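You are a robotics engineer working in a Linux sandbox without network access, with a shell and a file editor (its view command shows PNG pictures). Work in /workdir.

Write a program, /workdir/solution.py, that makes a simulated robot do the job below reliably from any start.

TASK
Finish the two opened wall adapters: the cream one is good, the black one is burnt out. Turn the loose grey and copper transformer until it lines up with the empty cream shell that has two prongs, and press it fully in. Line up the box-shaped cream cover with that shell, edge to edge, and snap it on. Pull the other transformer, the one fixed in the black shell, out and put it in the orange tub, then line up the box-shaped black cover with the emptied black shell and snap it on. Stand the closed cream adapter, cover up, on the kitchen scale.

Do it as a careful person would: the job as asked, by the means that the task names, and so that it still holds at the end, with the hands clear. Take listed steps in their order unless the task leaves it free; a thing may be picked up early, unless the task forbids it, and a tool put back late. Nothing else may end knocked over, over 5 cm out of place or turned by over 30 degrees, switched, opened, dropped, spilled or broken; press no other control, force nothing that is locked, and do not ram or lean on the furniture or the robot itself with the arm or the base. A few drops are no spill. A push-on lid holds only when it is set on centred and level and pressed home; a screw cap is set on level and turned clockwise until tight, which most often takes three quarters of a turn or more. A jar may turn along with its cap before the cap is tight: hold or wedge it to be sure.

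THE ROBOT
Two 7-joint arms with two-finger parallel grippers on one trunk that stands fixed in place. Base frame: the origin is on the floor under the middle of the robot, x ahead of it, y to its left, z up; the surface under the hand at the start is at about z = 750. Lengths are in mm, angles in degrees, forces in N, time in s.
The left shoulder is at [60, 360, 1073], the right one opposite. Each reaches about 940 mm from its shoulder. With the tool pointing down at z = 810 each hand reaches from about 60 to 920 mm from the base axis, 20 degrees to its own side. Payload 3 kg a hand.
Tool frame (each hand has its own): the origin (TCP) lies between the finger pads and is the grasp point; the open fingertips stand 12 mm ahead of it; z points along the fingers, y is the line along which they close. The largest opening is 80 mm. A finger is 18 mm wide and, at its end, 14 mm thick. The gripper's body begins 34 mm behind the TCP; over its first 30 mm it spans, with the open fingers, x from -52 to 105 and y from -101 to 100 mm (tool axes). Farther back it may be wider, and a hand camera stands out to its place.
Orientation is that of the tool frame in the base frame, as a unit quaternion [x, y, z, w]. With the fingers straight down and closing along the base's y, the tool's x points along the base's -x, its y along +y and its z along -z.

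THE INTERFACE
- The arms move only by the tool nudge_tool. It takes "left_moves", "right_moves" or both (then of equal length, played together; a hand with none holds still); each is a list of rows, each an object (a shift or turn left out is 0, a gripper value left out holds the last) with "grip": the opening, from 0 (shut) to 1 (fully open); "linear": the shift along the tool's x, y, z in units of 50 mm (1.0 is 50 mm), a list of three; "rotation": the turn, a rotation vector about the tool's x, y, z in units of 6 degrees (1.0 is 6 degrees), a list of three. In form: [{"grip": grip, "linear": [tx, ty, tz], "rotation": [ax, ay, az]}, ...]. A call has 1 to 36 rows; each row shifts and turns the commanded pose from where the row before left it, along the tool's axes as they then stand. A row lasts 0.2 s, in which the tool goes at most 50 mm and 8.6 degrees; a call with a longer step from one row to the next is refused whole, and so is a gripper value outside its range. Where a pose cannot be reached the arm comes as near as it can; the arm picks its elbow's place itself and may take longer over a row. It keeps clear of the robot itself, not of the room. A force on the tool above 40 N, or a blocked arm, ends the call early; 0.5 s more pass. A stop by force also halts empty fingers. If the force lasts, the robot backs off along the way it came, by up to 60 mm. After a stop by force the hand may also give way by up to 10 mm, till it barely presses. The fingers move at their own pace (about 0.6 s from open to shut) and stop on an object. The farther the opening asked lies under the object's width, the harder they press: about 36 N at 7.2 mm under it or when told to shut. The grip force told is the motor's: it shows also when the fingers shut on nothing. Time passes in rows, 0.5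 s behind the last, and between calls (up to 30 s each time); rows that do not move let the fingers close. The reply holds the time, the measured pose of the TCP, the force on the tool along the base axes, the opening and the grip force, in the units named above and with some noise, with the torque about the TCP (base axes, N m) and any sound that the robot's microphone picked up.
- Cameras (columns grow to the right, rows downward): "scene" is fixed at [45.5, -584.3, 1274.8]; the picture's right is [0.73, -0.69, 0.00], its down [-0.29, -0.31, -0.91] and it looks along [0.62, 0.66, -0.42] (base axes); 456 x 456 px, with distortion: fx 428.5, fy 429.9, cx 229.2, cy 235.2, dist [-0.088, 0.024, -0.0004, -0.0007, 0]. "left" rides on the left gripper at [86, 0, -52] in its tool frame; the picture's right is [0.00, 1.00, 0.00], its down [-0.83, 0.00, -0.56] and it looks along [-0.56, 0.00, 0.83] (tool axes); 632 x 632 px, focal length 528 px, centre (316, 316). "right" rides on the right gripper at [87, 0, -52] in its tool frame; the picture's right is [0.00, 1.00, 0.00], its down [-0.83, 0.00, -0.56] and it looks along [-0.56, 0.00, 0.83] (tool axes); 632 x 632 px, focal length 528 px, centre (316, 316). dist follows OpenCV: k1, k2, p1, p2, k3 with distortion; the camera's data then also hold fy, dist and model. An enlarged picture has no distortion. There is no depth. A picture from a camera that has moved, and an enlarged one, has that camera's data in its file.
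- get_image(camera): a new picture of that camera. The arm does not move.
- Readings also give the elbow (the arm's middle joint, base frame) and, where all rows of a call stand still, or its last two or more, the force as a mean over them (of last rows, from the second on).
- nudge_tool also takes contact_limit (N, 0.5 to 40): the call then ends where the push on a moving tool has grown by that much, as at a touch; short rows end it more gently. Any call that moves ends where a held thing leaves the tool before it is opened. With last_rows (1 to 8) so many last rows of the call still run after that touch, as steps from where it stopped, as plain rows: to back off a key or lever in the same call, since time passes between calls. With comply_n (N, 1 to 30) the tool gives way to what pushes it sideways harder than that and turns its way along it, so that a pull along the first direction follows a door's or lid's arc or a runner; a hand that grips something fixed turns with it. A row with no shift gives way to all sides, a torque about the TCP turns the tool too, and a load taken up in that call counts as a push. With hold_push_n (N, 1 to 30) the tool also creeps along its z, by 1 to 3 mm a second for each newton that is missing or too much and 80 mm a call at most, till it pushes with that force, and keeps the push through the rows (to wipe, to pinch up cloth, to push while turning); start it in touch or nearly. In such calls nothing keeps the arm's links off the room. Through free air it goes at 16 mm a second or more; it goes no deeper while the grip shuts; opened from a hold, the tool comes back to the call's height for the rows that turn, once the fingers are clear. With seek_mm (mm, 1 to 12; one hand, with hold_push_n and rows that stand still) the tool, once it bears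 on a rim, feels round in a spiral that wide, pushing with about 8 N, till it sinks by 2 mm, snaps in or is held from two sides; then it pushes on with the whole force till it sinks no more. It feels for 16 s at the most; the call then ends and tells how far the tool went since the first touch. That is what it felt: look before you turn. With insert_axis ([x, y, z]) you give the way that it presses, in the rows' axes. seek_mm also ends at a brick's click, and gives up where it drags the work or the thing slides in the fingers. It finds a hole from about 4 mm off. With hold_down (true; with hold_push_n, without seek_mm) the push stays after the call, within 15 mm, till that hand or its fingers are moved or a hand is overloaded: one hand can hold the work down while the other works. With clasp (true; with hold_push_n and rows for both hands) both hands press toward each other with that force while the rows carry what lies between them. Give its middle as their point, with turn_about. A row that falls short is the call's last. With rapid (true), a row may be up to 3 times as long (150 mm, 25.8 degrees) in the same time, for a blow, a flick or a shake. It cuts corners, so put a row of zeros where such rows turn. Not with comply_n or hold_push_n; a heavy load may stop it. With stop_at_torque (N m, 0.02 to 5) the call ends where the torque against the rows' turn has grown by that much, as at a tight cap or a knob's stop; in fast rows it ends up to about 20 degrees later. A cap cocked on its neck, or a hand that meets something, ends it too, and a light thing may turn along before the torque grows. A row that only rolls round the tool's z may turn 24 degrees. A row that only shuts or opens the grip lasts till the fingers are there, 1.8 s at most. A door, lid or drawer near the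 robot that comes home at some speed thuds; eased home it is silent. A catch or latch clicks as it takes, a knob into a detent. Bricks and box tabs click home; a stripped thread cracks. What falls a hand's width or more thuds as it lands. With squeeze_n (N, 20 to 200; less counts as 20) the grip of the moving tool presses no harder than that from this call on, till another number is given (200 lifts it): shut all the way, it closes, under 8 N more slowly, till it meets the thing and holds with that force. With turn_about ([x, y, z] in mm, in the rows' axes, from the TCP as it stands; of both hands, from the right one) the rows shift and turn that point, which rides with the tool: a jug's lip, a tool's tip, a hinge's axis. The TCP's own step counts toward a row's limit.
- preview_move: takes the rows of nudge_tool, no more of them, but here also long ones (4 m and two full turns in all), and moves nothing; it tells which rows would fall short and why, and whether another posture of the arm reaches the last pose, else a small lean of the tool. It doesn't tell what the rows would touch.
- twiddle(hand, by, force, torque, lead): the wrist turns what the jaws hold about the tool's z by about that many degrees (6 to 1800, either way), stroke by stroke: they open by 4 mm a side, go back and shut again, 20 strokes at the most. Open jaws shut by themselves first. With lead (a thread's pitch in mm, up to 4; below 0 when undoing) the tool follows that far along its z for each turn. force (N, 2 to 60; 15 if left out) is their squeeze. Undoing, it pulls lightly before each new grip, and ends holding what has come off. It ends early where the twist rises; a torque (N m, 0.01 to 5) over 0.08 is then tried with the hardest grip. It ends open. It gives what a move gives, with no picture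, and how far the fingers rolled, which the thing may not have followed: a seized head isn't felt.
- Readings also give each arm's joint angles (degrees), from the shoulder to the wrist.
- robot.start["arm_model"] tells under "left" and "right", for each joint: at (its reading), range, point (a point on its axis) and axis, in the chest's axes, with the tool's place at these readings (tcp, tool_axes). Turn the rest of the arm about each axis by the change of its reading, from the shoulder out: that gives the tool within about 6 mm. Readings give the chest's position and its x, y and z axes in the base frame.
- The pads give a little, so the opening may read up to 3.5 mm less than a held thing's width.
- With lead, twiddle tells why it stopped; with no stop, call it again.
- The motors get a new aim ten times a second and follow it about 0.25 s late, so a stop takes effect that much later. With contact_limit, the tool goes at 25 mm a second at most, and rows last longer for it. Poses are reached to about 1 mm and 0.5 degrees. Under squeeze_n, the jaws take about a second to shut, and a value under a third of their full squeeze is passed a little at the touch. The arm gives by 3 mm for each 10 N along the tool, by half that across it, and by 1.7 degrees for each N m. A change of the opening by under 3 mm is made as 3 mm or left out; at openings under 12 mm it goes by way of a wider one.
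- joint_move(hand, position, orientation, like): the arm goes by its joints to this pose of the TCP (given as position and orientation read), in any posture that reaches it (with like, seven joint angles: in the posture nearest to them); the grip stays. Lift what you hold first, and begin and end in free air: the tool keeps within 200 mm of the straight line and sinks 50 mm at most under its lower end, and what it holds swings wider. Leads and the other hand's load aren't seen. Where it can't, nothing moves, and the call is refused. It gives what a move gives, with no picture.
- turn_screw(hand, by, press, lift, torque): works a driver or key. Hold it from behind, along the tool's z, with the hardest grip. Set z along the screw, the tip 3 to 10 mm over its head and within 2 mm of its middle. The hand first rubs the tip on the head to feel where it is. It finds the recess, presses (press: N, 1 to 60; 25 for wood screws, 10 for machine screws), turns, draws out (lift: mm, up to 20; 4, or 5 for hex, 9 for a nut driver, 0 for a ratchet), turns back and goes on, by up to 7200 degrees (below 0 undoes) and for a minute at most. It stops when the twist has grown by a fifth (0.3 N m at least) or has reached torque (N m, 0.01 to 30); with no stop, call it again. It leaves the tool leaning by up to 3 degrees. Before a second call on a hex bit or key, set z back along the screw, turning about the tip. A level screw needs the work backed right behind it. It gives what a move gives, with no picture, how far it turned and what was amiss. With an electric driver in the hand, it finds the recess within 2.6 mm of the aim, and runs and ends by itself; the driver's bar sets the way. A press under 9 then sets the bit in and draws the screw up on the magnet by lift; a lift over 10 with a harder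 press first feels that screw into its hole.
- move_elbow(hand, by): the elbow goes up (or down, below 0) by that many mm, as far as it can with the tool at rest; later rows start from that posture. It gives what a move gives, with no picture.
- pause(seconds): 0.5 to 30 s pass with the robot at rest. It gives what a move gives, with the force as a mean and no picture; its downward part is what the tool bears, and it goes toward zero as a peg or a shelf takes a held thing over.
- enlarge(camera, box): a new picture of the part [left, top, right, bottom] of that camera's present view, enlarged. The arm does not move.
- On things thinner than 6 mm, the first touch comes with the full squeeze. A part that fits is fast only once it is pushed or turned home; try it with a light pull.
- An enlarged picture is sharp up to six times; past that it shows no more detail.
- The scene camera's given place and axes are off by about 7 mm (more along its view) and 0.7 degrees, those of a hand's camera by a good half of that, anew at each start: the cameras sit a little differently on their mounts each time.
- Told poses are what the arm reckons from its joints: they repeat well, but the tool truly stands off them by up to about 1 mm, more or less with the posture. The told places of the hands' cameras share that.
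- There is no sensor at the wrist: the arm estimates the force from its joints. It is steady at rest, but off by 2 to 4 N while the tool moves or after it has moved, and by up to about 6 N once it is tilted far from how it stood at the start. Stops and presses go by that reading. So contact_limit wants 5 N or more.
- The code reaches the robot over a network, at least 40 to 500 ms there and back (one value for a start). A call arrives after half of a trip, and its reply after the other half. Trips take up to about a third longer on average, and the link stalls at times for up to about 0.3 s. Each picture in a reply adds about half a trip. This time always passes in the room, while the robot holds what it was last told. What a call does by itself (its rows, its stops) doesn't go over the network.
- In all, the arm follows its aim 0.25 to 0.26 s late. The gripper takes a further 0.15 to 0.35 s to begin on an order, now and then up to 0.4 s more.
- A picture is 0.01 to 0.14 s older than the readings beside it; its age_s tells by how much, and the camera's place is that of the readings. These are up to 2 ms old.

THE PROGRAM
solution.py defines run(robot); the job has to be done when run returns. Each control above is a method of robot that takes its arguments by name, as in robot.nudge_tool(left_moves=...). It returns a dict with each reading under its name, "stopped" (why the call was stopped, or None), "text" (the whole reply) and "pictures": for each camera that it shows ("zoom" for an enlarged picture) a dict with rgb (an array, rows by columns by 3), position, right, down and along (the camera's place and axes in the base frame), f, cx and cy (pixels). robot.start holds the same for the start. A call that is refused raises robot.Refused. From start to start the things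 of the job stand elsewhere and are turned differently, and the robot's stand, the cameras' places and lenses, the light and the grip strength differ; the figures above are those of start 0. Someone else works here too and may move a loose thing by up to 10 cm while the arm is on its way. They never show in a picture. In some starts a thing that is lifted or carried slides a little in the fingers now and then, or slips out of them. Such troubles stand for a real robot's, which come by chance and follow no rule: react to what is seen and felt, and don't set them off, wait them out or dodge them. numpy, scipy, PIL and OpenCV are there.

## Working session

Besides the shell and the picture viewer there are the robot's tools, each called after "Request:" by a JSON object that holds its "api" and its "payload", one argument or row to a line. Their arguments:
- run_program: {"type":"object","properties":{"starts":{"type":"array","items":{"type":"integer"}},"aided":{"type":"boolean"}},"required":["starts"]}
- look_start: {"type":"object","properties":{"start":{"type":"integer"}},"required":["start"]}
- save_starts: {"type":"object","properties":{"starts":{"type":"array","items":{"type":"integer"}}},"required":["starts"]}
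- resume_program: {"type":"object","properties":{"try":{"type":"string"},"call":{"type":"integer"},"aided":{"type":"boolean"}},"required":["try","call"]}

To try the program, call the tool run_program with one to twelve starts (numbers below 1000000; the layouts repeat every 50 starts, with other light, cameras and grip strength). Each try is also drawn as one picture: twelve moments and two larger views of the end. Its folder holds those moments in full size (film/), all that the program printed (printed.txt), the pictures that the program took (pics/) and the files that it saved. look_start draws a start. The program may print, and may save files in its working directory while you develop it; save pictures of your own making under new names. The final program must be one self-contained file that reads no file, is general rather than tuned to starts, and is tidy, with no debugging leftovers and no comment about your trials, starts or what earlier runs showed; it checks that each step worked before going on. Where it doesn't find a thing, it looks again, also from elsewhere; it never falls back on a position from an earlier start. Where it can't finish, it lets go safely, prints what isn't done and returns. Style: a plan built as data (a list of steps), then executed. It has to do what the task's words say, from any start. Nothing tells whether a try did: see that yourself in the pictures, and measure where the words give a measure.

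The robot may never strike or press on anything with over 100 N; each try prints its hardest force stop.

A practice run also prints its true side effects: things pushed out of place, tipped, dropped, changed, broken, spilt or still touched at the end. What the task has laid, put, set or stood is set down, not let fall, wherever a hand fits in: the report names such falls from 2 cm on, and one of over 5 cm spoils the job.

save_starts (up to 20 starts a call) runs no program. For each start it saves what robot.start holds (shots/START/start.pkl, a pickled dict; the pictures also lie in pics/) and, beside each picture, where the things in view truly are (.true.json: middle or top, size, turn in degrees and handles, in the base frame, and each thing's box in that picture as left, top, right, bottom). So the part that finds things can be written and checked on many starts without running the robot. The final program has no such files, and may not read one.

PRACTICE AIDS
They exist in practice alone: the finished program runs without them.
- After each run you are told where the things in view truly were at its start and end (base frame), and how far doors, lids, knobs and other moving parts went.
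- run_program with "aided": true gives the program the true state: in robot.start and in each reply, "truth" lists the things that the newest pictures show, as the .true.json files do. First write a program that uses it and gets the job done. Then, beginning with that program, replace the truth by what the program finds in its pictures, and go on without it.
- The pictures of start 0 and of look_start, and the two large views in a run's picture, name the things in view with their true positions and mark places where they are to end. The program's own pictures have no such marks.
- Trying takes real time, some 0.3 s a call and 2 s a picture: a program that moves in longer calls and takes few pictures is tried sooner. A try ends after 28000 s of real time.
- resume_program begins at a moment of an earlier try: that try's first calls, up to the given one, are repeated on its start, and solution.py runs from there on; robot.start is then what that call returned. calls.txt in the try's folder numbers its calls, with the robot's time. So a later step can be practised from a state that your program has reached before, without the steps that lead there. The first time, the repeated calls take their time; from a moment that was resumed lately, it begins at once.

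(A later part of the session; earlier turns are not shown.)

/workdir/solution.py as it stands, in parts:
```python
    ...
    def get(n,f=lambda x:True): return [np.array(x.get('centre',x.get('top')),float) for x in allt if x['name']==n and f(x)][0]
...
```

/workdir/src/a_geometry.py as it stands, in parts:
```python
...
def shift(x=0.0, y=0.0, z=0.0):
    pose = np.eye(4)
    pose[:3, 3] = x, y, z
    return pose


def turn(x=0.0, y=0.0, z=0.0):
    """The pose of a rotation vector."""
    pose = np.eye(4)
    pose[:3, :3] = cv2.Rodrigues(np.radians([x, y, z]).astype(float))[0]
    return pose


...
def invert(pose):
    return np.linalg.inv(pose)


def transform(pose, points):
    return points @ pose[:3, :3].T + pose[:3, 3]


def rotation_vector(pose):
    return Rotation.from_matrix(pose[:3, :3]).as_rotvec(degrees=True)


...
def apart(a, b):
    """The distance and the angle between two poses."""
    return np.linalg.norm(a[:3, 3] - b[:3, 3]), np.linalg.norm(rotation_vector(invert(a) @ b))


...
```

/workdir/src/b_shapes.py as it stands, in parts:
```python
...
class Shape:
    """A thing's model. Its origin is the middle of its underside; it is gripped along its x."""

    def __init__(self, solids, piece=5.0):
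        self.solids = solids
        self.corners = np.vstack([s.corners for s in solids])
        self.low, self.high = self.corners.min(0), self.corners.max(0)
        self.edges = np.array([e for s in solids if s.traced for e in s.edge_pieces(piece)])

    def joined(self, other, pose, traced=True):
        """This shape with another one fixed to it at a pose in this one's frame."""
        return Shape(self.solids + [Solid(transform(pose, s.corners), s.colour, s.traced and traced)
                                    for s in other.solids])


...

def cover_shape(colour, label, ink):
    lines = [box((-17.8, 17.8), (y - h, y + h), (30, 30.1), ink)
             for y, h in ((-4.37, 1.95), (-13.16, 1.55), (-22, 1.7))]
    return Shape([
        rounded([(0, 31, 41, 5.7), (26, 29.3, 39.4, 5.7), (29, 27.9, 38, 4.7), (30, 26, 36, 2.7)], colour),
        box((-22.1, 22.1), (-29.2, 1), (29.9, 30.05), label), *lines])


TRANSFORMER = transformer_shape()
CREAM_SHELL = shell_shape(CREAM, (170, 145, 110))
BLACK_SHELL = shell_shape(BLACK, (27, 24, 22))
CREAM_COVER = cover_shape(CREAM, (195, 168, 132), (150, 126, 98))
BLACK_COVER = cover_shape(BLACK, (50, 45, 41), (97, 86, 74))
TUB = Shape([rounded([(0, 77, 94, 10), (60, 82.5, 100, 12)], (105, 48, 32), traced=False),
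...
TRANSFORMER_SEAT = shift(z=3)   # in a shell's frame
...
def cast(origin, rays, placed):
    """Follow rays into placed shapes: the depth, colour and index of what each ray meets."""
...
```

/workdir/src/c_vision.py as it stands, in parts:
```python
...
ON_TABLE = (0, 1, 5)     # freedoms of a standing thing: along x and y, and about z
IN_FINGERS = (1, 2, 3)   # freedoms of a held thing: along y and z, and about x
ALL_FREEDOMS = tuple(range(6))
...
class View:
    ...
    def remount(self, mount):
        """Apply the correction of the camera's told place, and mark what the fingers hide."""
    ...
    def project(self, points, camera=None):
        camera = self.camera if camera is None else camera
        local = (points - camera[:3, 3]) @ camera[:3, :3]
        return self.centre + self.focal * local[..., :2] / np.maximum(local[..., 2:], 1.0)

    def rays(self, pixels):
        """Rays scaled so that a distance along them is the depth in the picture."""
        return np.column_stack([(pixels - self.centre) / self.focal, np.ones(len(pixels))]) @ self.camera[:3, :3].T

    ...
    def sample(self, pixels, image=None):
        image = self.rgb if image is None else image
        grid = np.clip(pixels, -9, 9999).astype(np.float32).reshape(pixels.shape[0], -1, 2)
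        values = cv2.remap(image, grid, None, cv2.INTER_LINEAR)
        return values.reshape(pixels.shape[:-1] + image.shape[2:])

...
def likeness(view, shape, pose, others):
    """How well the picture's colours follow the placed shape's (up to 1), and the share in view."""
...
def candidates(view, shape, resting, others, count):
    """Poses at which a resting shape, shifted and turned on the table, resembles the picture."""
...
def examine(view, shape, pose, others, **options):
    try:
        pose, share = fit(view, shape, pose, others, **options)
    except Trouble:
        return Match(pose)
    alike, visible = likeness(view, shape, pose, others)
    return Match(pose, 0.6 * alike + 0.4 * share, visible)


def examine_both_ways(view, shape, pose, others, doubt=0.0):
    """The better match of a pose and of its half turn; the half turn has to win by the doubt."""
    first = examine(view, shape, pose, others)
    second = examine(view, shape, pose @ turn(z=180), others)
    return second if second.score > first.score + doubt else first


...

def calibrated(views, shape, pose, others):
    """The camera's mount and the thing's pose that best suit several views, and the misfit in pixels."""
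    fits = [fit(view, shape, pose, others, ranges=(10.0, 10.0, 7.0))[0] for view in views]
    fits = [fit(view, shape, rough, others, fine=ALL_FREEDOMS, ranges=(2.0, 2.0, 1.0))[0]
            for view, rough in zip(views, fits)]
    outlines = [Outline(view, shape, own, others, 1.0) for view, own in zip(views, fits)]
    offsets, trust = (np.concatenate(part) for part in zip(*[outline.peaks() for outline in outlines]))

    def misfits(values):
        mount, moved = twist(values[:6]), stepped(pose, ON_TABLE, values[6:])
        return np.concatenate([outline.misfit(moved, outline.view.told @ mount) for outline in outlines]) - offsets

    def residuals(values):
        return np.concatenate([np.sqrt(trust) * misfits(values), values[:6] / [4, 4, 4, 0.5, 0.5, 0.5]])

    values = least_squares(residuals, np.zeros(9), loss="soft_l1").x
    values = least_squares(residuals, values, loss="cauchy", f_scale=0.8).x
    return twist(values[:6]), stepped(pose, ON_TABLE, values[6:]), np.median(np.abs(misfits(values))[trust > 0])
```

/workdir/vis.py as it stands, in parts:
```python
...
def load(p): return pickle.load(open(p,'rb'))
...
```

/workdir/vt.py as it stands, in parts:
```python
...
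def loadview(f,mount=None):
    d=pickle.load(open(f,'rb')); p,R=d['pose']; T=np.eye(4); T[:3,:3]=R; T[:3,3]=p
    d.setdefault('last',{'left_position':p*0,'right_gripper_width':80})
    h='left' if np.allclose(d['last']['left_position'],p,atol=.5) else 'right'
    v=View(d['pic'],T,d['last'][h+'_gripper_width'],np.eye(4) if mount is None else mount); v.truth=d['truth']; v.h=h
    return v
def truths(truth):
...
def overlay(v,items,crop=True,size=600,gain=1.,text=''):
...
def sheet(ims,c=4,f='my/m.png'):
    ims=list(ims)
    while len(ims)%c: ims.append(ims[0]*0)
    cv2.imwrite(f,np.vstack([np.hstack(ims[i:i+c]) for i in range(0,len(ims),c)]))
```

```bash
cd /workdir; cat > t5.py <<'E'
from vt import *
p,mounts,poses=pickle.load(open('ba.pkl','rb'))
BA=BLACK_SHELL.joined(TRANSFORMER,TRANSFORMER_SEAT)
SH=dict(BT=BA,C=CREAM_COVER,BC=BLACK_COVER)
for n in SH:
  for s in (21,22,10,38):
    V=[loadview(f'runs/015_start{s}/{n}_{i}.pkl') for i in range(5)]
    P=poses[s,n]@(shift(z=-3) if n=='BT' else np.eye(4)); t0=time.time()
    for k in (0,1):
        v=loadview(f'runs/015_start{s}/ov{k}{V[0].h[0]}.pkl')
        if likeness(v,SH[n],P,[])[1]>.9: V.append(v)
    m,q,r=calibrated(V,SH[n],P@shift(3,-2)@turn(z=2),[])
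    e=invert(mounts[s,V[0].h])@m
    print(s,'%2s'%n,len(V),e[:3,3].round(1),rotation_vector(e).round(2),'pose',(invert(P)@q)[:2,3].round(1),'res %.2f'%r,'t%.1f'%(time.time()-t0),'mount',m[:3,3].round(1),rotation_vector(m).round(2))
E
python t5.py; sleep 45; cat my/t4.txt
```

```text
21 BT 5 [-0.2 -0.5 -0.1] [-0.13  0.04 -0.22] pose [ 0.1 -0. ] res 0.55 t0.4 mount [ 0.4  1.2 -5.2] [ 0.12  0.7  -0.39]
22 BT 5 [ 0.4 -1.1  0. ] [-0.32 -0.11 -0.  ] pose [0. 0.] res 0.68 t0.3 mount [-1.3 -2.4 -7.4] [0.23 0.17 0.42]
10 BT 6 [-0.4  0.4 -1.5] [ 0.13  0.09 -0.21] pose [ 0.1 -0. ] res 0.72 t0.5 mount [ 3.3 -2.6  2.1] [ 0.1   0.2  -0.55]
38 BT 5 [-0.9 -0.5 -1.5] [-0.15  0.25 -0.37] pose [ 0.2 -0. ] res 0.70 t0.3 mount [-1.  -2.3  5.1] [-0.33  0.78 -0.12]
21  C 7 [-0.6  1.2  0.5] [0.37 0.15 0.47] pose [ 0. -0.] res 0.23 t0.3 mount [-1.7  2.1  1.9] [-0.07  0.12 -0.16]
22  C 7 [-0.1  1.5  0.5] [0.43 0.06 0.03] pose [-0.  -0.1] res 0.27 t0.4 mount [-4.5 -4.  -6.5] [-0.14 -0.06  0.13]
10  C 7 [-0.7  1.6  0.3] [0.5  0.16 0.4 ] pose [ 0.1 -0. ] res 0.34 t0.3 mount [-1.6  3.7  6.9] [ 0.49  0.13 -0.13]
38  C 7 [-0.2  0.6  0.5] [0.15 0.05 0.3 ] pose [-0.  0.] res 0.23 t0.3 mount [ 0.9  2.4 -2. ] [-0.63  0.44  0.1 ]
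21 BC 7 [ 0.7 -0.5  0.2] [-0.19 -0.22  0.26] pose [0. 0.] res 0.30 t0.4 mount [ 1.4  1.2 -4.9] [0.06 0.43 0.08]
22 BC 7 [-0.8 -0.7  0.5] [-0.25  0.16 -0.22] pose [-0.1 -0. ] res 0.34 t0.4 mount [-2.5 -2.  -6.8] [0.29 0.44 0.21]
10 BC 6 [1.3 0.2 0. ] [ 0.01 -0.38 -0.94] pose [ 0.1 -0.1] res 0.50 t0.4 mount [ 5.  -2.7  3.6] [-0.02 -0.27 -1.29]
38 BC 7 [1.  0.1 0.3] [-0.04 -0.3   0.28] pose [0. 0.] res 0.35 t0.3 mount [ 1.  -1.7  6.9] [-0.22  0.23  0.54]
    T 90  0 88 33 | 84  0 87 36 | 92  0 85 41 | 86  0 89 33 | 88  0 84 34 | 82  0 79  0 | 85  0 85 32 | 89  0 86 28 | 89  0 82  0 | 83  0 77 46
   BA 75 39 71  0 | 76  0 48 41 | 77  0 64 42 | 77 42 57 33 | 79  0 64 40 | 75  0 64  0 | 74  0 67 30 | 74 53 64 25 | 77  0 66 32 | 73  0 60 47
    S  0  0 78 55 | 88  0 77 51 | 94  0 72 50 | 90  0 79 50 | 96  0 71 65 | 89  0 85 52 | 85  0 80 59 | 93  0 76 53 | 92  0 80 54 | 88  0 75 56
    C 96  0 51 48 | 92  0 66 41 | 97  0 63 43 | 90  0 68 49 | 96  0 61 59 | 96  0 68 52 | 93  0 64 52 | 97  0 58 55 | 96  0 64 55 | 96  0 58 48
  tub 59  0  0 44 | 67 57  0 39 |  0  0  0 45 |  0 56  0 54 | 38 82  0 33 | 75  0  0 35 | 67  0  0 54 |  0 62  0 44 |  0 61  0 54 | 76  0  0 59
scale 85  0  0 47 | 83  0  0 39 | 78  0  0 39 | 75  0  0 50 | 76 71  0 38 | 74  0  0 46 | 81  0  0 37 | 73  0  0 47 | 79  0  0 50 | 73  0  0 50
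   BC 78  0  0 71 | 78  0  0 44 | 77  0  0 41 | 70  0  0 69 |  0  0  0 67 | 79  0  0 70 | 82  0  0 67 |  0  0  0 68 | 75  0  0 67 | 74  0  0 68
164.44704127311707
```

```bash
cd /workdir; cat > t6.py <<'E'
from vt import *
BA=BLACK_SHELL.joined(TRANSFORMER,TRANSFORMER_SEAT)
SH=dict(T=TRANSFORMER,BA=BA,S=CREAM_SHELL,C=CREAM_COVER,tub=TUB,scale=SCALE,BC=BLACK_COVER)
ims=[]; n=sys.argv[1]
for d in sorted(glob.glob('runs/01[35]_start*')):
    V=[loadview(f'{d}/{k}.pkl') for k in ('ov0r','ov1r','ov0l','ov1l')]
    tr=sum([truths(v.truth) for v in V],[])
    def tp(n):
        f=dict(T=lambda k,p:k=='T' and p[2,3]<752,BA=lambda k,p:k=='S' and p[1,3]>10,S=lambda k,p:k=='S' and p[1,3]<10,C=lambda k,p:k=='C' and p[1,3]<0,BC=lambda k,p:k=='C' and p[1,3]>0).get(n,lambda k,p:k==n)
        return [p for k,p in tr if f(k,p)][0]
    sh=SH[n]; T=tp(n); oth=[(SH[k],tp(k)) for k in SH if k!=n] if n=='BC' else []
    leads=sorted([(w,i,p) for i,v in enumerate(V) for w,p in candidates(v,sh,shift(z=TABLE),oth,3)],key=lambda l:-l[0])[:7]
    R=[(examine_both_ways(V[i],sh,p,oth),w,i) for w,i,p in leads]
    bad=[r for r in R if apart(r[0].pose,T)[0]>20 or 8<apart(r[0].pose,T)[1]<172]
    m,w,i=max(bad,key=lambda r:r[0].score)
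    ims.append(overlay(V[i],[(sh,m.pose,oth)],size=320,gain=2,text='%s bad %.2f w%.2f lk%.2f'%(d[-2:],m.score,w,likeness(V[i],sh,m.pose,oth)[0])))
    good=[(examine(v,sh,T,oth),i) for i,v in enumerate(V)]; m,i=max(good,key=lambda r:r[0].score*r[0].visible)
    ws=[round(w,2) for w,_,p in leads if apart(p,T)[0]<25]
    ims.append(overlay(V[i],[(sh,m.pose,oth)],size=320,gain=2,text='true %.2f lk%.2f v%.1f %s'%(m.score,likeness(V[i],sh,m.pose,oth)[0],m.visible,[float(x) for x in ws])))
sheet(ims,6,f'my/{n}.png')
E
python t6.py BC & python t6.py tub; wait
```

```text
(no output)
```

View /workdir/my/BC.png

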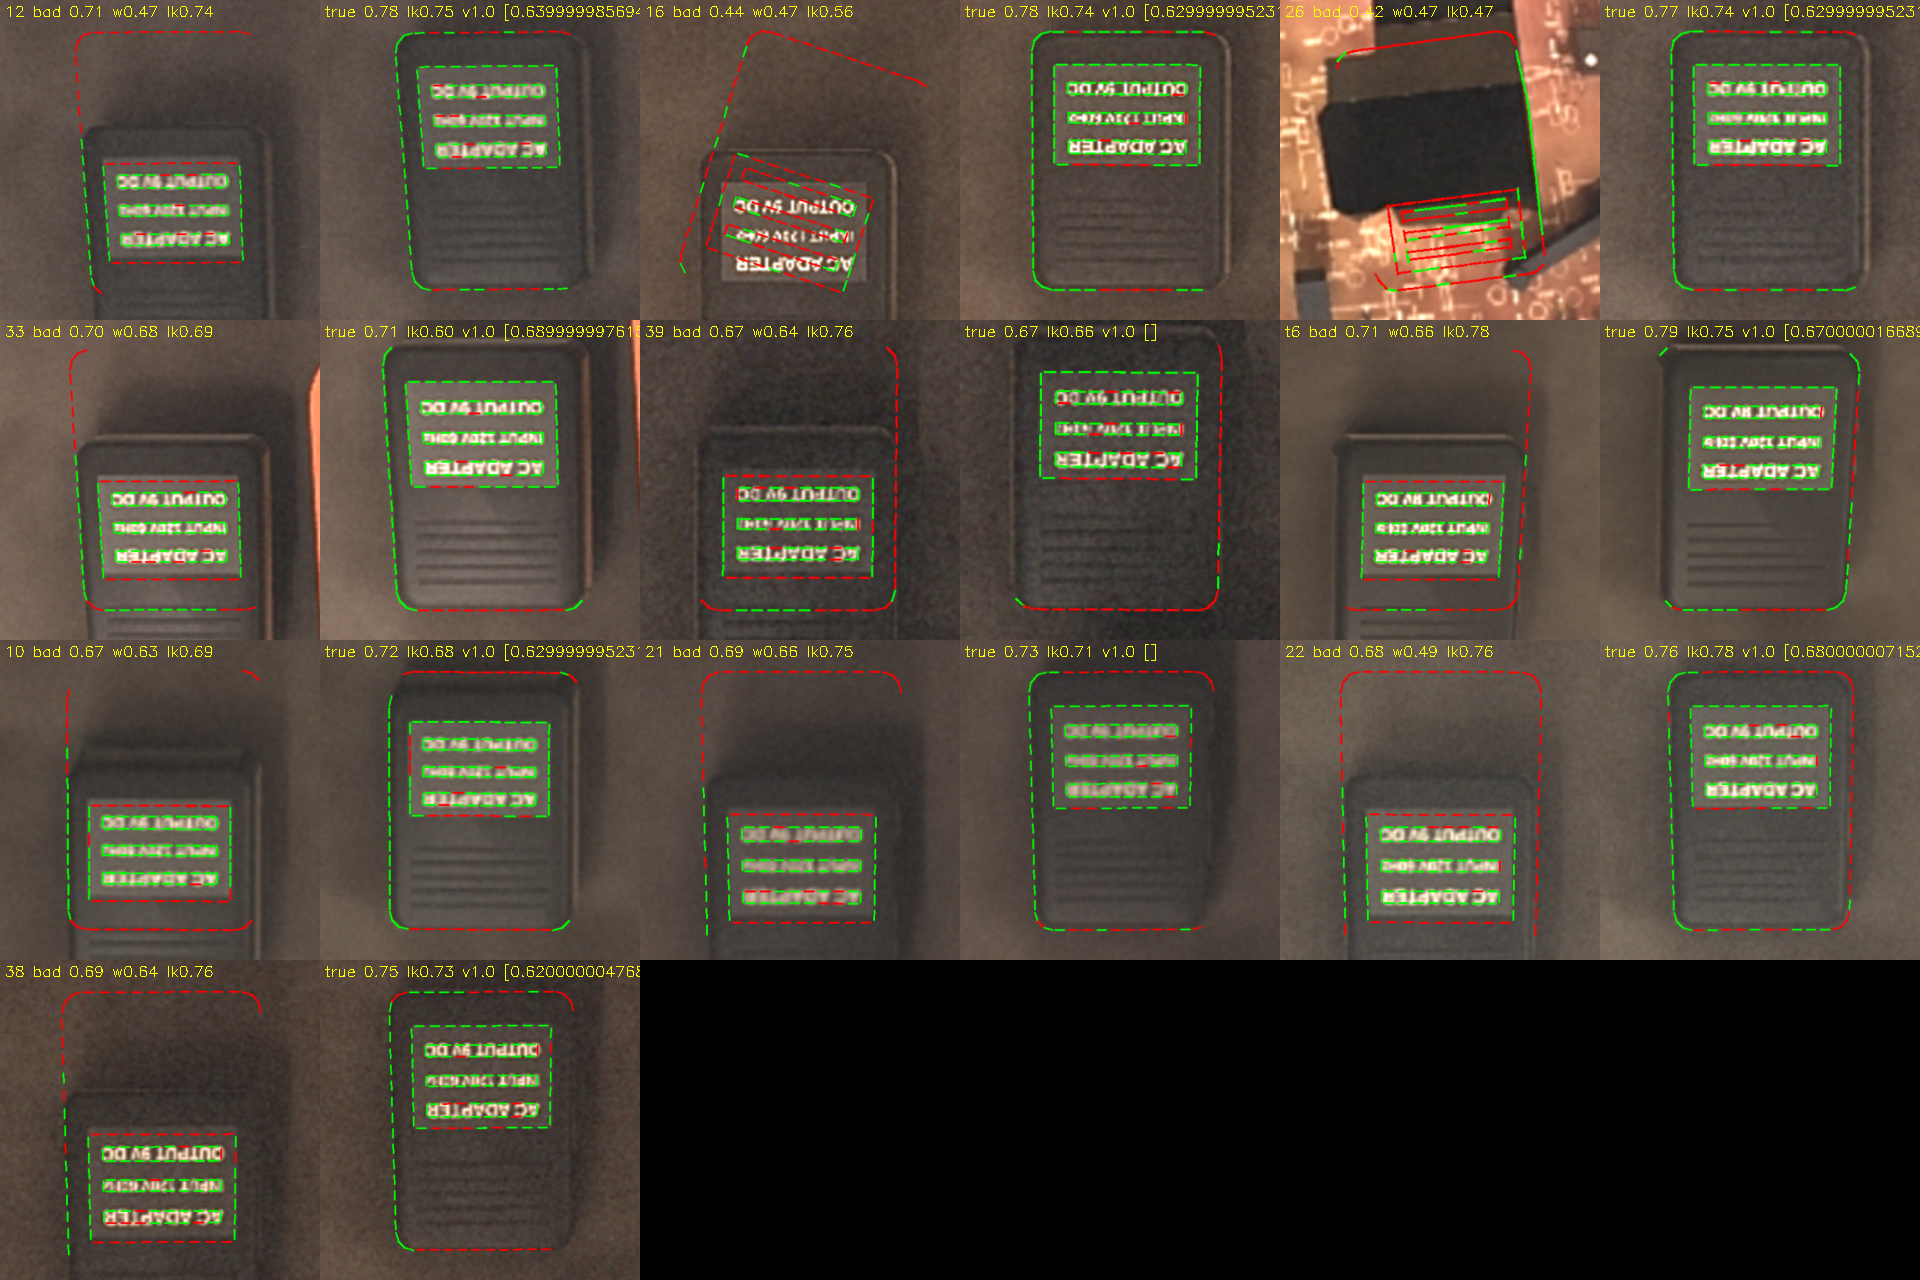

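View /workdir/my/tub.png

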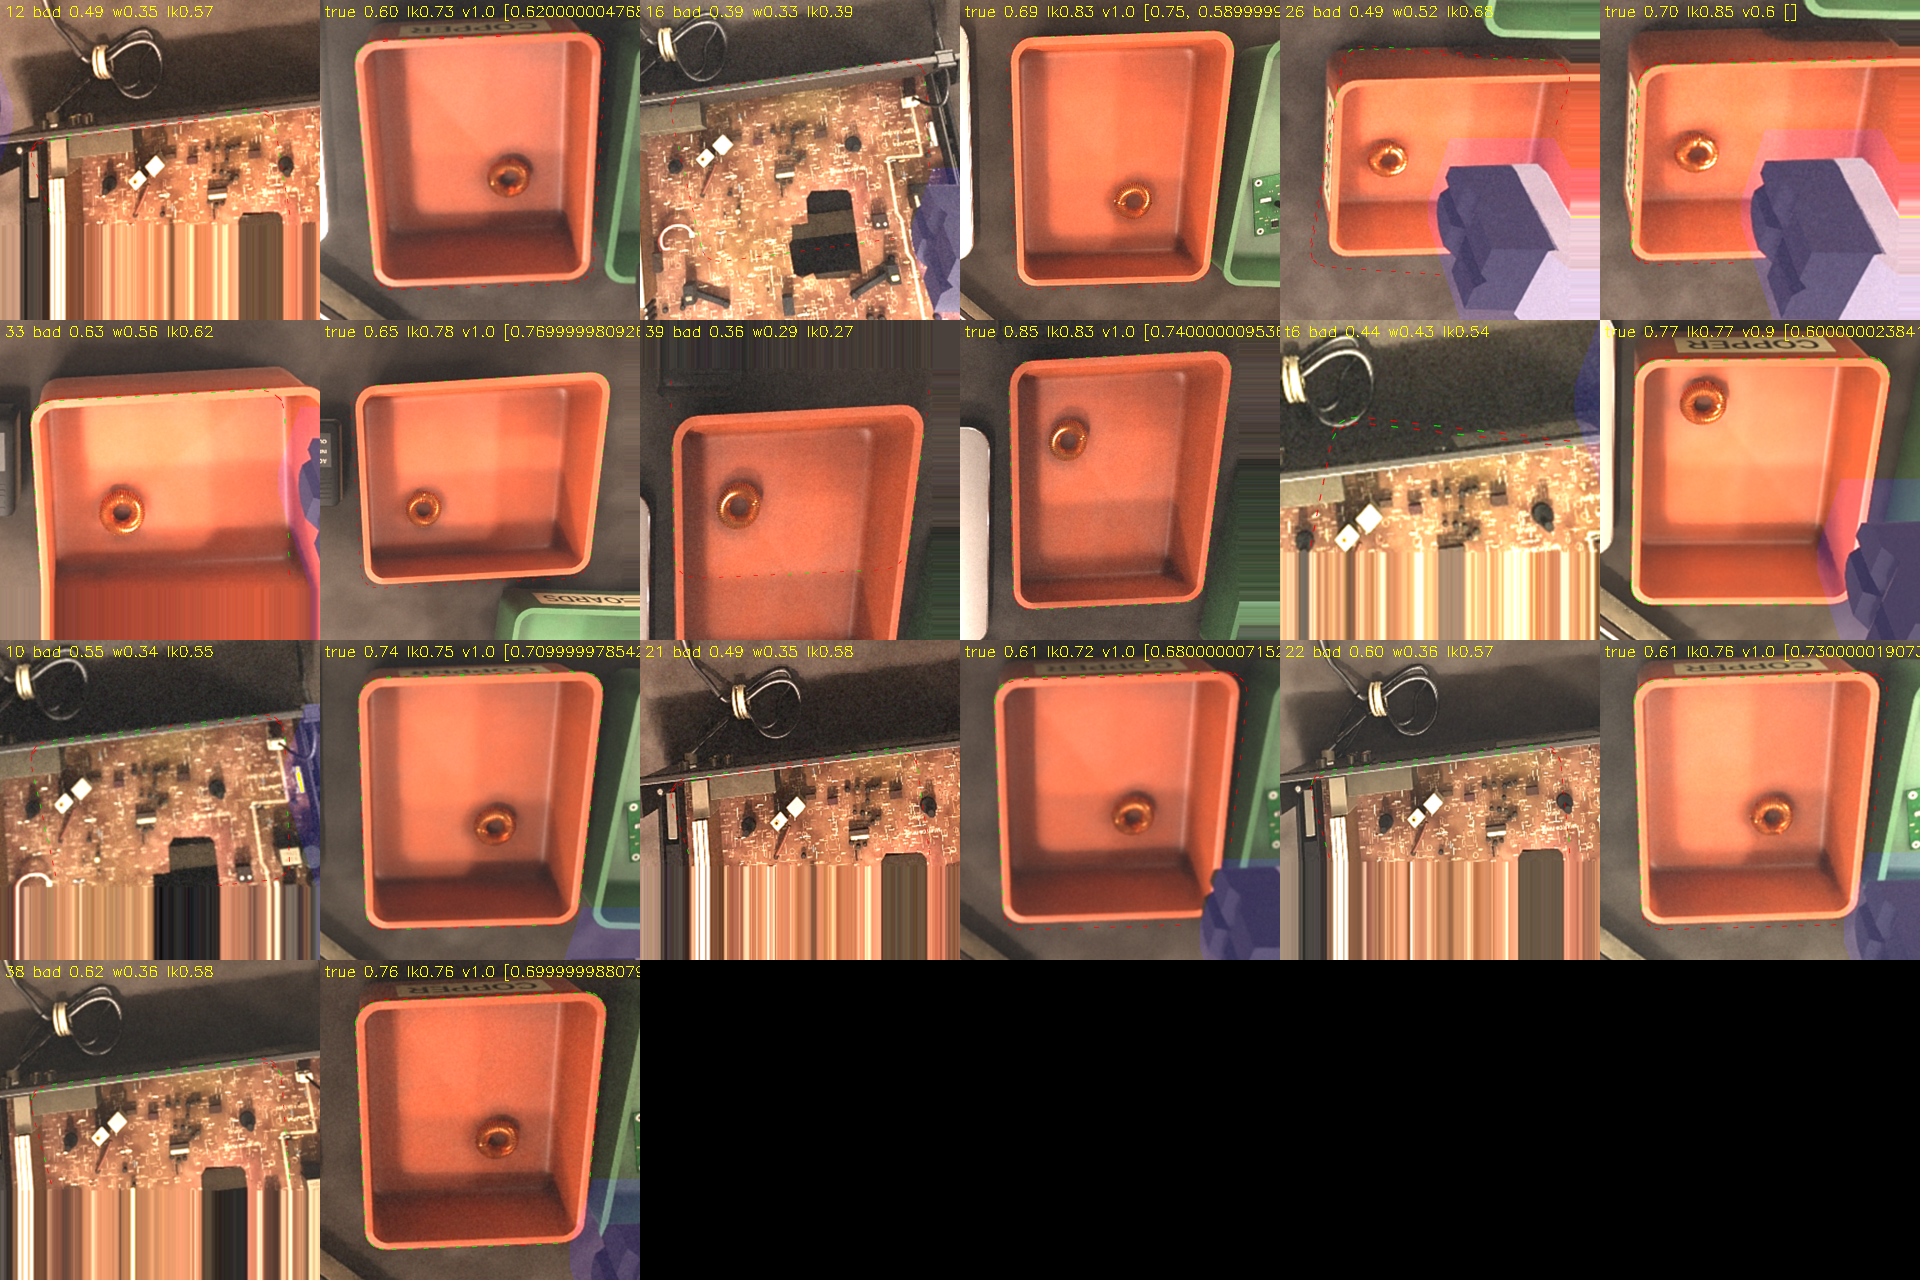

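```bash
cd /workdir; cat > t7.py <<'E'
from vt import *
p,mounts,poses=pickle.load(open('ba.pkl','rb'))
ims=[]
for n in ('BC','C'):
  acc=[]
  for s in (21,22,10,38):
    for i in range(5):
        v=loadview(f'runs/015_start{s}/{n}_{i}.pkl'); v.remount(mounts[s,v.h])
        xs=np.arange(-35,35,.125); ys=np.arange(-45,45,.125)
        P=transform(poses[s,n],np.stack([*np.meshgrid(xs,ys),np.full((len(ys),len(xs)),30.)],-1))
        im=v.sample(v.project(P)); im=im/np.median(im[420:600,150:400],axis=(0,1)); acc.append(im)
  m=np.median(acc,0); ims.append(np.clip(m[:,:,::-1]*(90 if n=='BC' else 190),0,255).astype(np.uint8))
  pr=m[:,180:380].mean((1,2)); print(n,' '.join('%.1f:%.2f'%(y,q) for y,q in zip(ys[384:660:4],pr[384:660:4])))
  pr=m[420:600].min(0).mean(1); print(' '.join('%.0f:%.2f'%(y,q) for y,q in zip(xs[64:150:8],pr[64:150:8])))
sheet(ims,2)
E
python t7.py
```

```text
BC 3.0:0.97 3.5:0.97 4.0:0.98 4.5:0.98 5.0:0.98 5.5:0.98 6.0:0.99 6.5:0.99 7.0:0.99 7.5:0.99 8.0:1.00 8.5:1.00 9.0:1.00 9.5:1.00 10.0:1.00 10.5:0.99 11.0:0.93 11.5:0.92 12.0:0.95 12.5:0.99 13.0:1.01 13.5:1.01 14.0:1.02 14.5:1.03 15.0:1.02 15.5:0.94 16.0:0.92 16.5:0.96 17.0:1.00 17.5:1.02 18.0:1.04 18.5:1.04 19.0:1.05 19.5:1.04 20.0:0.96 20.5:0.93 21.0:0.96 21.5:1.00 22.0:1.03 22.5:1.06 23.0:1.06 23.5:1.06 24.0:1.05 24.5:0.97 25.0:0.93 25.5:0.97 26.0:1.00 26.5:1.04 27.0:1.07 27.5:1.08 28.0:1.08 28.5:1.07 29.0:0.98 29.5:0.94 30.0:0.97 30.5:1.00 31.0:1.05 31.5:1.09 32.0:1.10 32.5:1.11 33.0:1.10 33.5:1.11 34.0:1.11 34.5:1.11 35.0:1.11 35.5:1.12 36.0:1.13 36.5:1.11 37.0:1.14
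-27:1.02 -26:0.96 -25:0.94 -24:0.94 -23:0.95 -22:0.93 -21:0.89 -20:0.90 -19:0.89 -18:0.89 -17:0.89
C 3.0:0.98 3.5:0.98 4.0:0.99 4.5:0.99 5.0:0.99 5.5:0.99 6.0:0.99 6.5:0.99 7.0:0.99 7.5:0.99 8.0:0.99 8.5:0.99 9.0:0.99 9.5:0.99 10.0:1.00 10.5:0.99 11.0:0.86 11.5:0.94 12.0:0.98 12.5:0.99 13.0:1.00 13.5:1.00 14.0:1.00 14.5:1.01 15.0:1.00 15.5:0.86 16.0:0.94 16.5:0.99 17.0:1.00 17.5:1.01 18.0:1.01 18.5:1.01 19.0:1.02 19.5:1.02 20.0:0.88 20.5:0.95 21.0:0.99 21.5:1.00 22.0:1.03 22.5:1.02 23.0:1.03 23.5:1.03 24.0:1.03 24.5:0.88 25.0:0.95 25.5:1.00 26.0:1.01 26.5:1.04 27.0:1.04 27.5:1.04 28.0:1.04 28.5:1.05 29.0:0.90 29.5:0.95 30.0:1.01 30.5:1.02 31.0:1.05 31.5:1.05 32.0:1.06 32.5:1.06 33.0:1.06 33.5:1.06 34.0:1.06 34.5:1.06 35.0:1.07 35.5:1.08 36.0:1.09 36.5:1.10 37.0:1.09
-27:0.91 -26:0.97 -25:0.98 -24:0.99 -23:1.00 -22:1.00 -21:0.86 -20:0.86 -19:0.86 -18:0.85 -17:0.84
```

View /workdir/my/m.png

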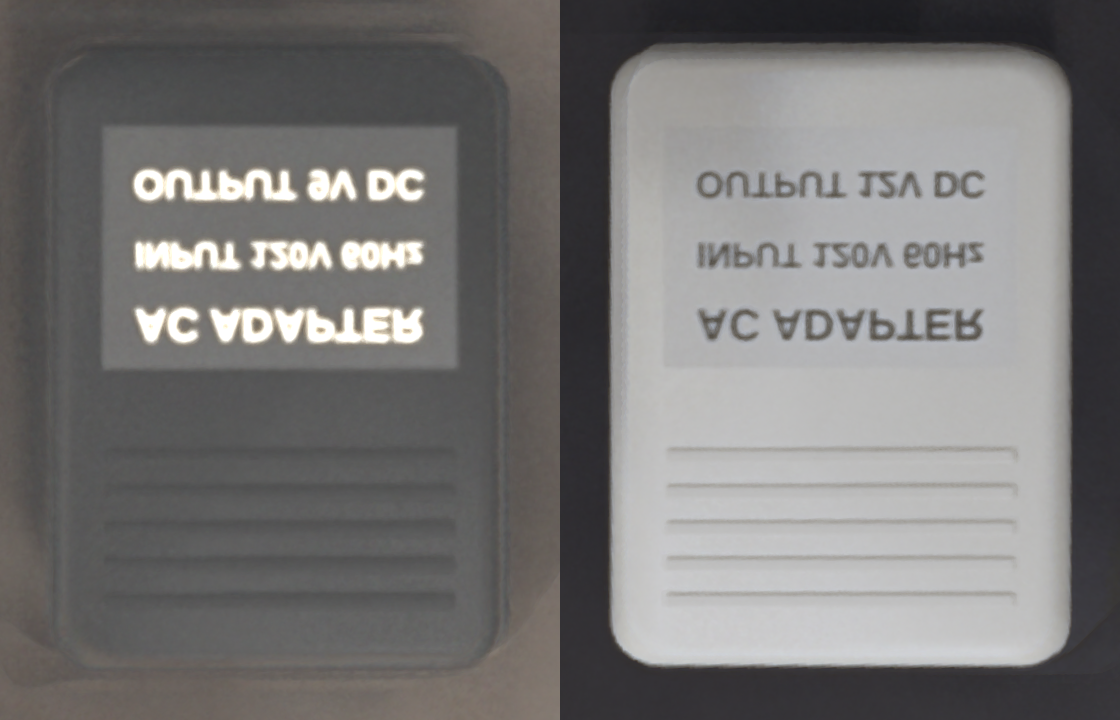

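```bash
cd /workdir; python - <<'E'
s=open('src/b_shapes.py').read()
s=s.replace('''    """A thing's model. Its origin is the middle of its underside; it is gripped along its x."""

    def __init__(self, solids, piece=5.0):
        self.solids = solids
''','''    """A thing's model. Its origin is the middle of its underside; it is gripped along its x.

    It looks much the same after a half turn about the point (0, pivot).
    """

    def __init__(self, solids, piece=5.0, pivot=0.0):
        self.solids, self.pivot = solids, pivot
''')
s=s.replace('''                                    for s in other.solids])''','''                                    for s in other.solids], pivot=other.pivot)''')
s=s.replace("def cover_shape(colour, label, ink):","def cover_shape(colour, label, ink, pivot):")
s=s.replace("(29.9, 30.05), label), *lines])","(29.9, 30.05), label), *lines], pivot=pivot)")
s=s.replace("(150, 126, 98))","(150, 126, 98), pivot=0.0)").replace("(97, 86, 74))","(97, 86, 74), pivot=-13.2)")
open('src/b_shapes.py','w').write(s)
s=open('src/c_vision.py').read()
old=s[s.index('def examine_both_ways'):s.index('def calibrated')]
s=s.replace(old,'''def examine_both_ways(view, shape, pose, others, doubt=0.0, **options):
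    """The better match of a pose and of its half turn; the half turn has to win by the doubt."""
    first = examine(view, shape, pose, others, **options)
    second = examine(view, shape, first.pose @ shift(y=2 * shape.pivot) @ turn(z=180), others, **options)
    return second if second.score > first.score + doubt else first


def search(views, shape, resting, others):
    """The likeliest matches of a resting shape anywhere in some pictures, the best one first."""
    leads = [(worth, view, pose) for view in views for worth, pose in candidates(view, shape, resting, others, 3)]
    leads.sort(key=lambda lead: -lead[0])
    matches = []
    for _, view, pose in leads[:3 + len(views)]:
        match = examine_both_ways(view, shape, pose, others, fine=LEVEL)
        ray = match.pose[:3, 3] - view.origin
        match.pose = shift(*ray * (resting[2, 3] - match.pose[2, 3]) / ray[2]) @ match.pose
        match.score *= min(1.0, 0.3 + 0.8 * match.visible)
        matches.append(match)
    return sorted(matches, key=lambda match: -match.score)


''')
s=s.replace("0.6 * alike + 0.4 * share","0.5 * (alike + share)")
s=s.replace("IN_FINGERS = (1, 2, 3) ","LEVEL = (0, 1, 2, 5)     # the same, at an unknown height\nIN_FINGERS = (1, 2, 3) ")
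open('src/c_vision.py','w').write(s)
E
cat > t8.py <<'E'
from vt import *
p,mounts,poses=pickle.load(open('ba.pkl','rb'))
BA=BLACK_SHELL.joined(TRANSFORMER,TRANSFORMER_SEAT)
SH=dict(T=TRANSFORMER,BT=BA,S=CREAM_SHELL,C=CREAM_COVER,BC=BLACK_COVER)
for n in SH:
  for s in (21,22,10,38):
    o=[]
    for i in range(5):
        v=loadview(f'runs/015_start{s}/{n}_{i}.pkl'); v.remount(mounts[s,v.h]); sh=SH[n]
        P=poses[s,n]@(shift(z=-3) if n=='BT' else np.eye(4))
        a=examine(v,sh,P,[]); b=examine(v,sh,P@shift(y=2*sh.pivot)@turn(z=180),[])
        c=max(examine(v,sh,P@d,[]).score for d in (shift(y=9),shift(x=10),shift(y=-12)@turn(z=3),turn(z=14)) if apart(examine(v,sh,P@d,[]).pose,P)[0]>2 or apart(examine(v,sh,P@d,[]).pose,P)[1]>2) if True else 0
        o.append('%2d %2d %2d'%(100*a.score,100*b.score,100*c))
    print('%2s'%n,s,' | '.join(o))
E
sed -i 's/c=max(examine(v,sh,P@d,\[\]).score for d in \(.*\) if apart.*/c=max([m.score for m in [examine(v,sh,P@d,[]) for d in \1] if not within(m.pose,P,2,2)],default=0)/' t8.py
python t4.py > my/t4.txt 2>&1 & python t8.py; wait; cat my/t4.txt
```

```text
 T 21 85 80 65 | 89 83 59 | 86 78 57 | 91 87 59 | 92 81 59
 T 22 90 86 50 | 88 85 65 | 79 77 44 | 93 82 53 | 97 86 52
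 T 10 83 78 49 | 90 88 47 | 80 76 30 | 85 79 46 | 94 84 53
 T 38 82 83 47 | 94 93 74 | 80 75 45 | 89 81 62 | 94 90 50
BT 21 73 64 52 | 84 75 59 | 79 69 41 | 76 68 48 | 81 71 62
BT 22 77 67 55 | 81 71 51 | 79 72 50 | 80 71 47 | 87 76 55
BT 10 76 69 54 | 77 71 62 | 80 73 49 | 78 68 44 | 87 75 60
BT 38 73 65 53 | 81 74 59 | 81 74 54 | 79 70 60 | 90 78 57
 S 21 90 80 55 | 92 80 69 | 91 85 57 | 95 83 55 | 92 84 52
 S 22 95 85 54 | 90 84 56 | 90 82 56 | 94 82 56 | 95 84 60
 S 10 90 81 54 | 89 80 67 | 89 82 66 | 91 84 52 | 89 86 55
 S 38 92 81 55 | 82 73 55 | 90 82 59 | 93 85 58 | 86 77 62
 C 21 94 72 59 | 94 69 61 | 90 67 65 | 94 71 59 | 96 80 60
 C 22 94 70 74 | 95 72 62 | 93 67 64 | 92 73 60 | 96 78 59
 C 10 88 71 59 | 91 69 61 | 90 67 65 | 95 73 59 | 95 76 57
 C 38 93 72 59 | 92 70 61 | 90 67 65 | 94 72 65 | 94 79 59
BC 21 82 71 64 | 74 60 39 | 77 62 59 | 76 64 63 | 82 67 53
BC 22 86 69 70 | 80 58 50 | 82 64 61 | 84 63 68 | 78 65 65
BC 10 86 72 67 | 75 59 43 | 81 68 60 | 83 65 66 | 82 66 61
BC 38 83 73 65 | 76 60 63 | 78 66 62 | 83 68 65 | 81 67 60
    T 87  0 85 32 | 84  0 88 32 | 93  0 84 39 | 86 63 90 32 | 87  0 82 32 | 82  0 79  0 | 86  0 84 33 | 88  0 82 28 | 88  0 81  0 | 83  0 79 45
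   BA 72 37 66  0 | 75  0 46 39 | 73  0 60 37 | 74  0 54 30 | 75  0 61 38 | 76  0 60  0 | 72  0 62 28 | 73 49 60 24 | 75 49 62 28 | 71  0 57 41
    S  0  0 76 53 | 91  0 73 49 | 94  0 73 48 | 94  0 78 48 | 97  0 67 62 | 94  0 84 50 | 90  0 77 54 | 94  0 75 49 | 95  0 77 51 | 90 82 75 52
    C 97  0 45 45 | 96  0 60 37 | 97  0 58 38 | 93  0 61 46 | 98  0 55 55 | 96  0 64 48 | 95  0 61 49 | 97  0 61 49 | 97  0 58 51 | 97  0 56 44
  tub 83  0  0 55 | 65 91  0 38 |  0  0  0 43 | 87  0  0 53 | 90 36  0 37 | 67  0  0 33 |  0 85  0 54 | 59  0  0 56 | 59  0  0 56 |  0 77  0 58
scale 83  0  0 43 | 84  0  0 37 | 85  0  0 35 | 71  0  0 44 | 81 67  0 32 | 75  0  0 44 | 88  0  0 36 | 87  0  0 43 | 88  0  0 46 | 85  0  0 52
   BC 78  0  0 32 | 78  0  0 42 | 77  0  0 40 | 73  0  0 34 | 68  0  0 22 | 82  0  0 30 | 81  0  0 35 | 75  0  0 24 | 77  0  0 28 | 78  0  0 29
200.91634941101074
```

```bash
cd /workdir; cat >> vt.py <<'E'
def render(v,shape,pose,others=(),size=300,gain=1.):
    U=v.project(transform(pose,shape.corners)); c=(U.min(0)+U.max(0))/2; r=(U.max(0)-U.min(0)).max()*.58
    px=np.stack(np.meshgrid(*[np.linspace(a-r,a+r,size) for a in c]),-1)
    col=cast(v.origin,v.rays(px.reshape(-1,2)),[(shape,pose),*others])[1].reshape(size,size,3)
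    return [np.clip(i[:,:,::-1]*gain,0,255).astype(np.uint8).copy() for i in (v.sample(px),col)]
E
cat > t9.py <<'E'
from vt import *
p,mounts,poses=pickle.load(open('ba.pkl','rb'))
ims=[]
for s in (38,22):
    for i in range(5):
        v=loadview(f'runs/015_start{s}/T_{i}.pkl'); v.remount(mounts[s,v.h]); P=poses[s,'T']
        a,b=render(v,TRANSFORMER,P,gain=1.3,size=320)
        cv2.putText(a,'%.2f %.2f | %.2f %.2f'%(*[likeness(v,TRANSFORMER,q,[])[0] for q in (P,P@turn(z=180))],*[fit(v,TRANSFORMER,q,[])[1] for q in (P,P@turn(z=180))]),(4,16),0,.5,(0,255,255),1)
        ims+=[a,b]
sheet(ims,6)
E
python t9.py
```

```text
(no output)
```

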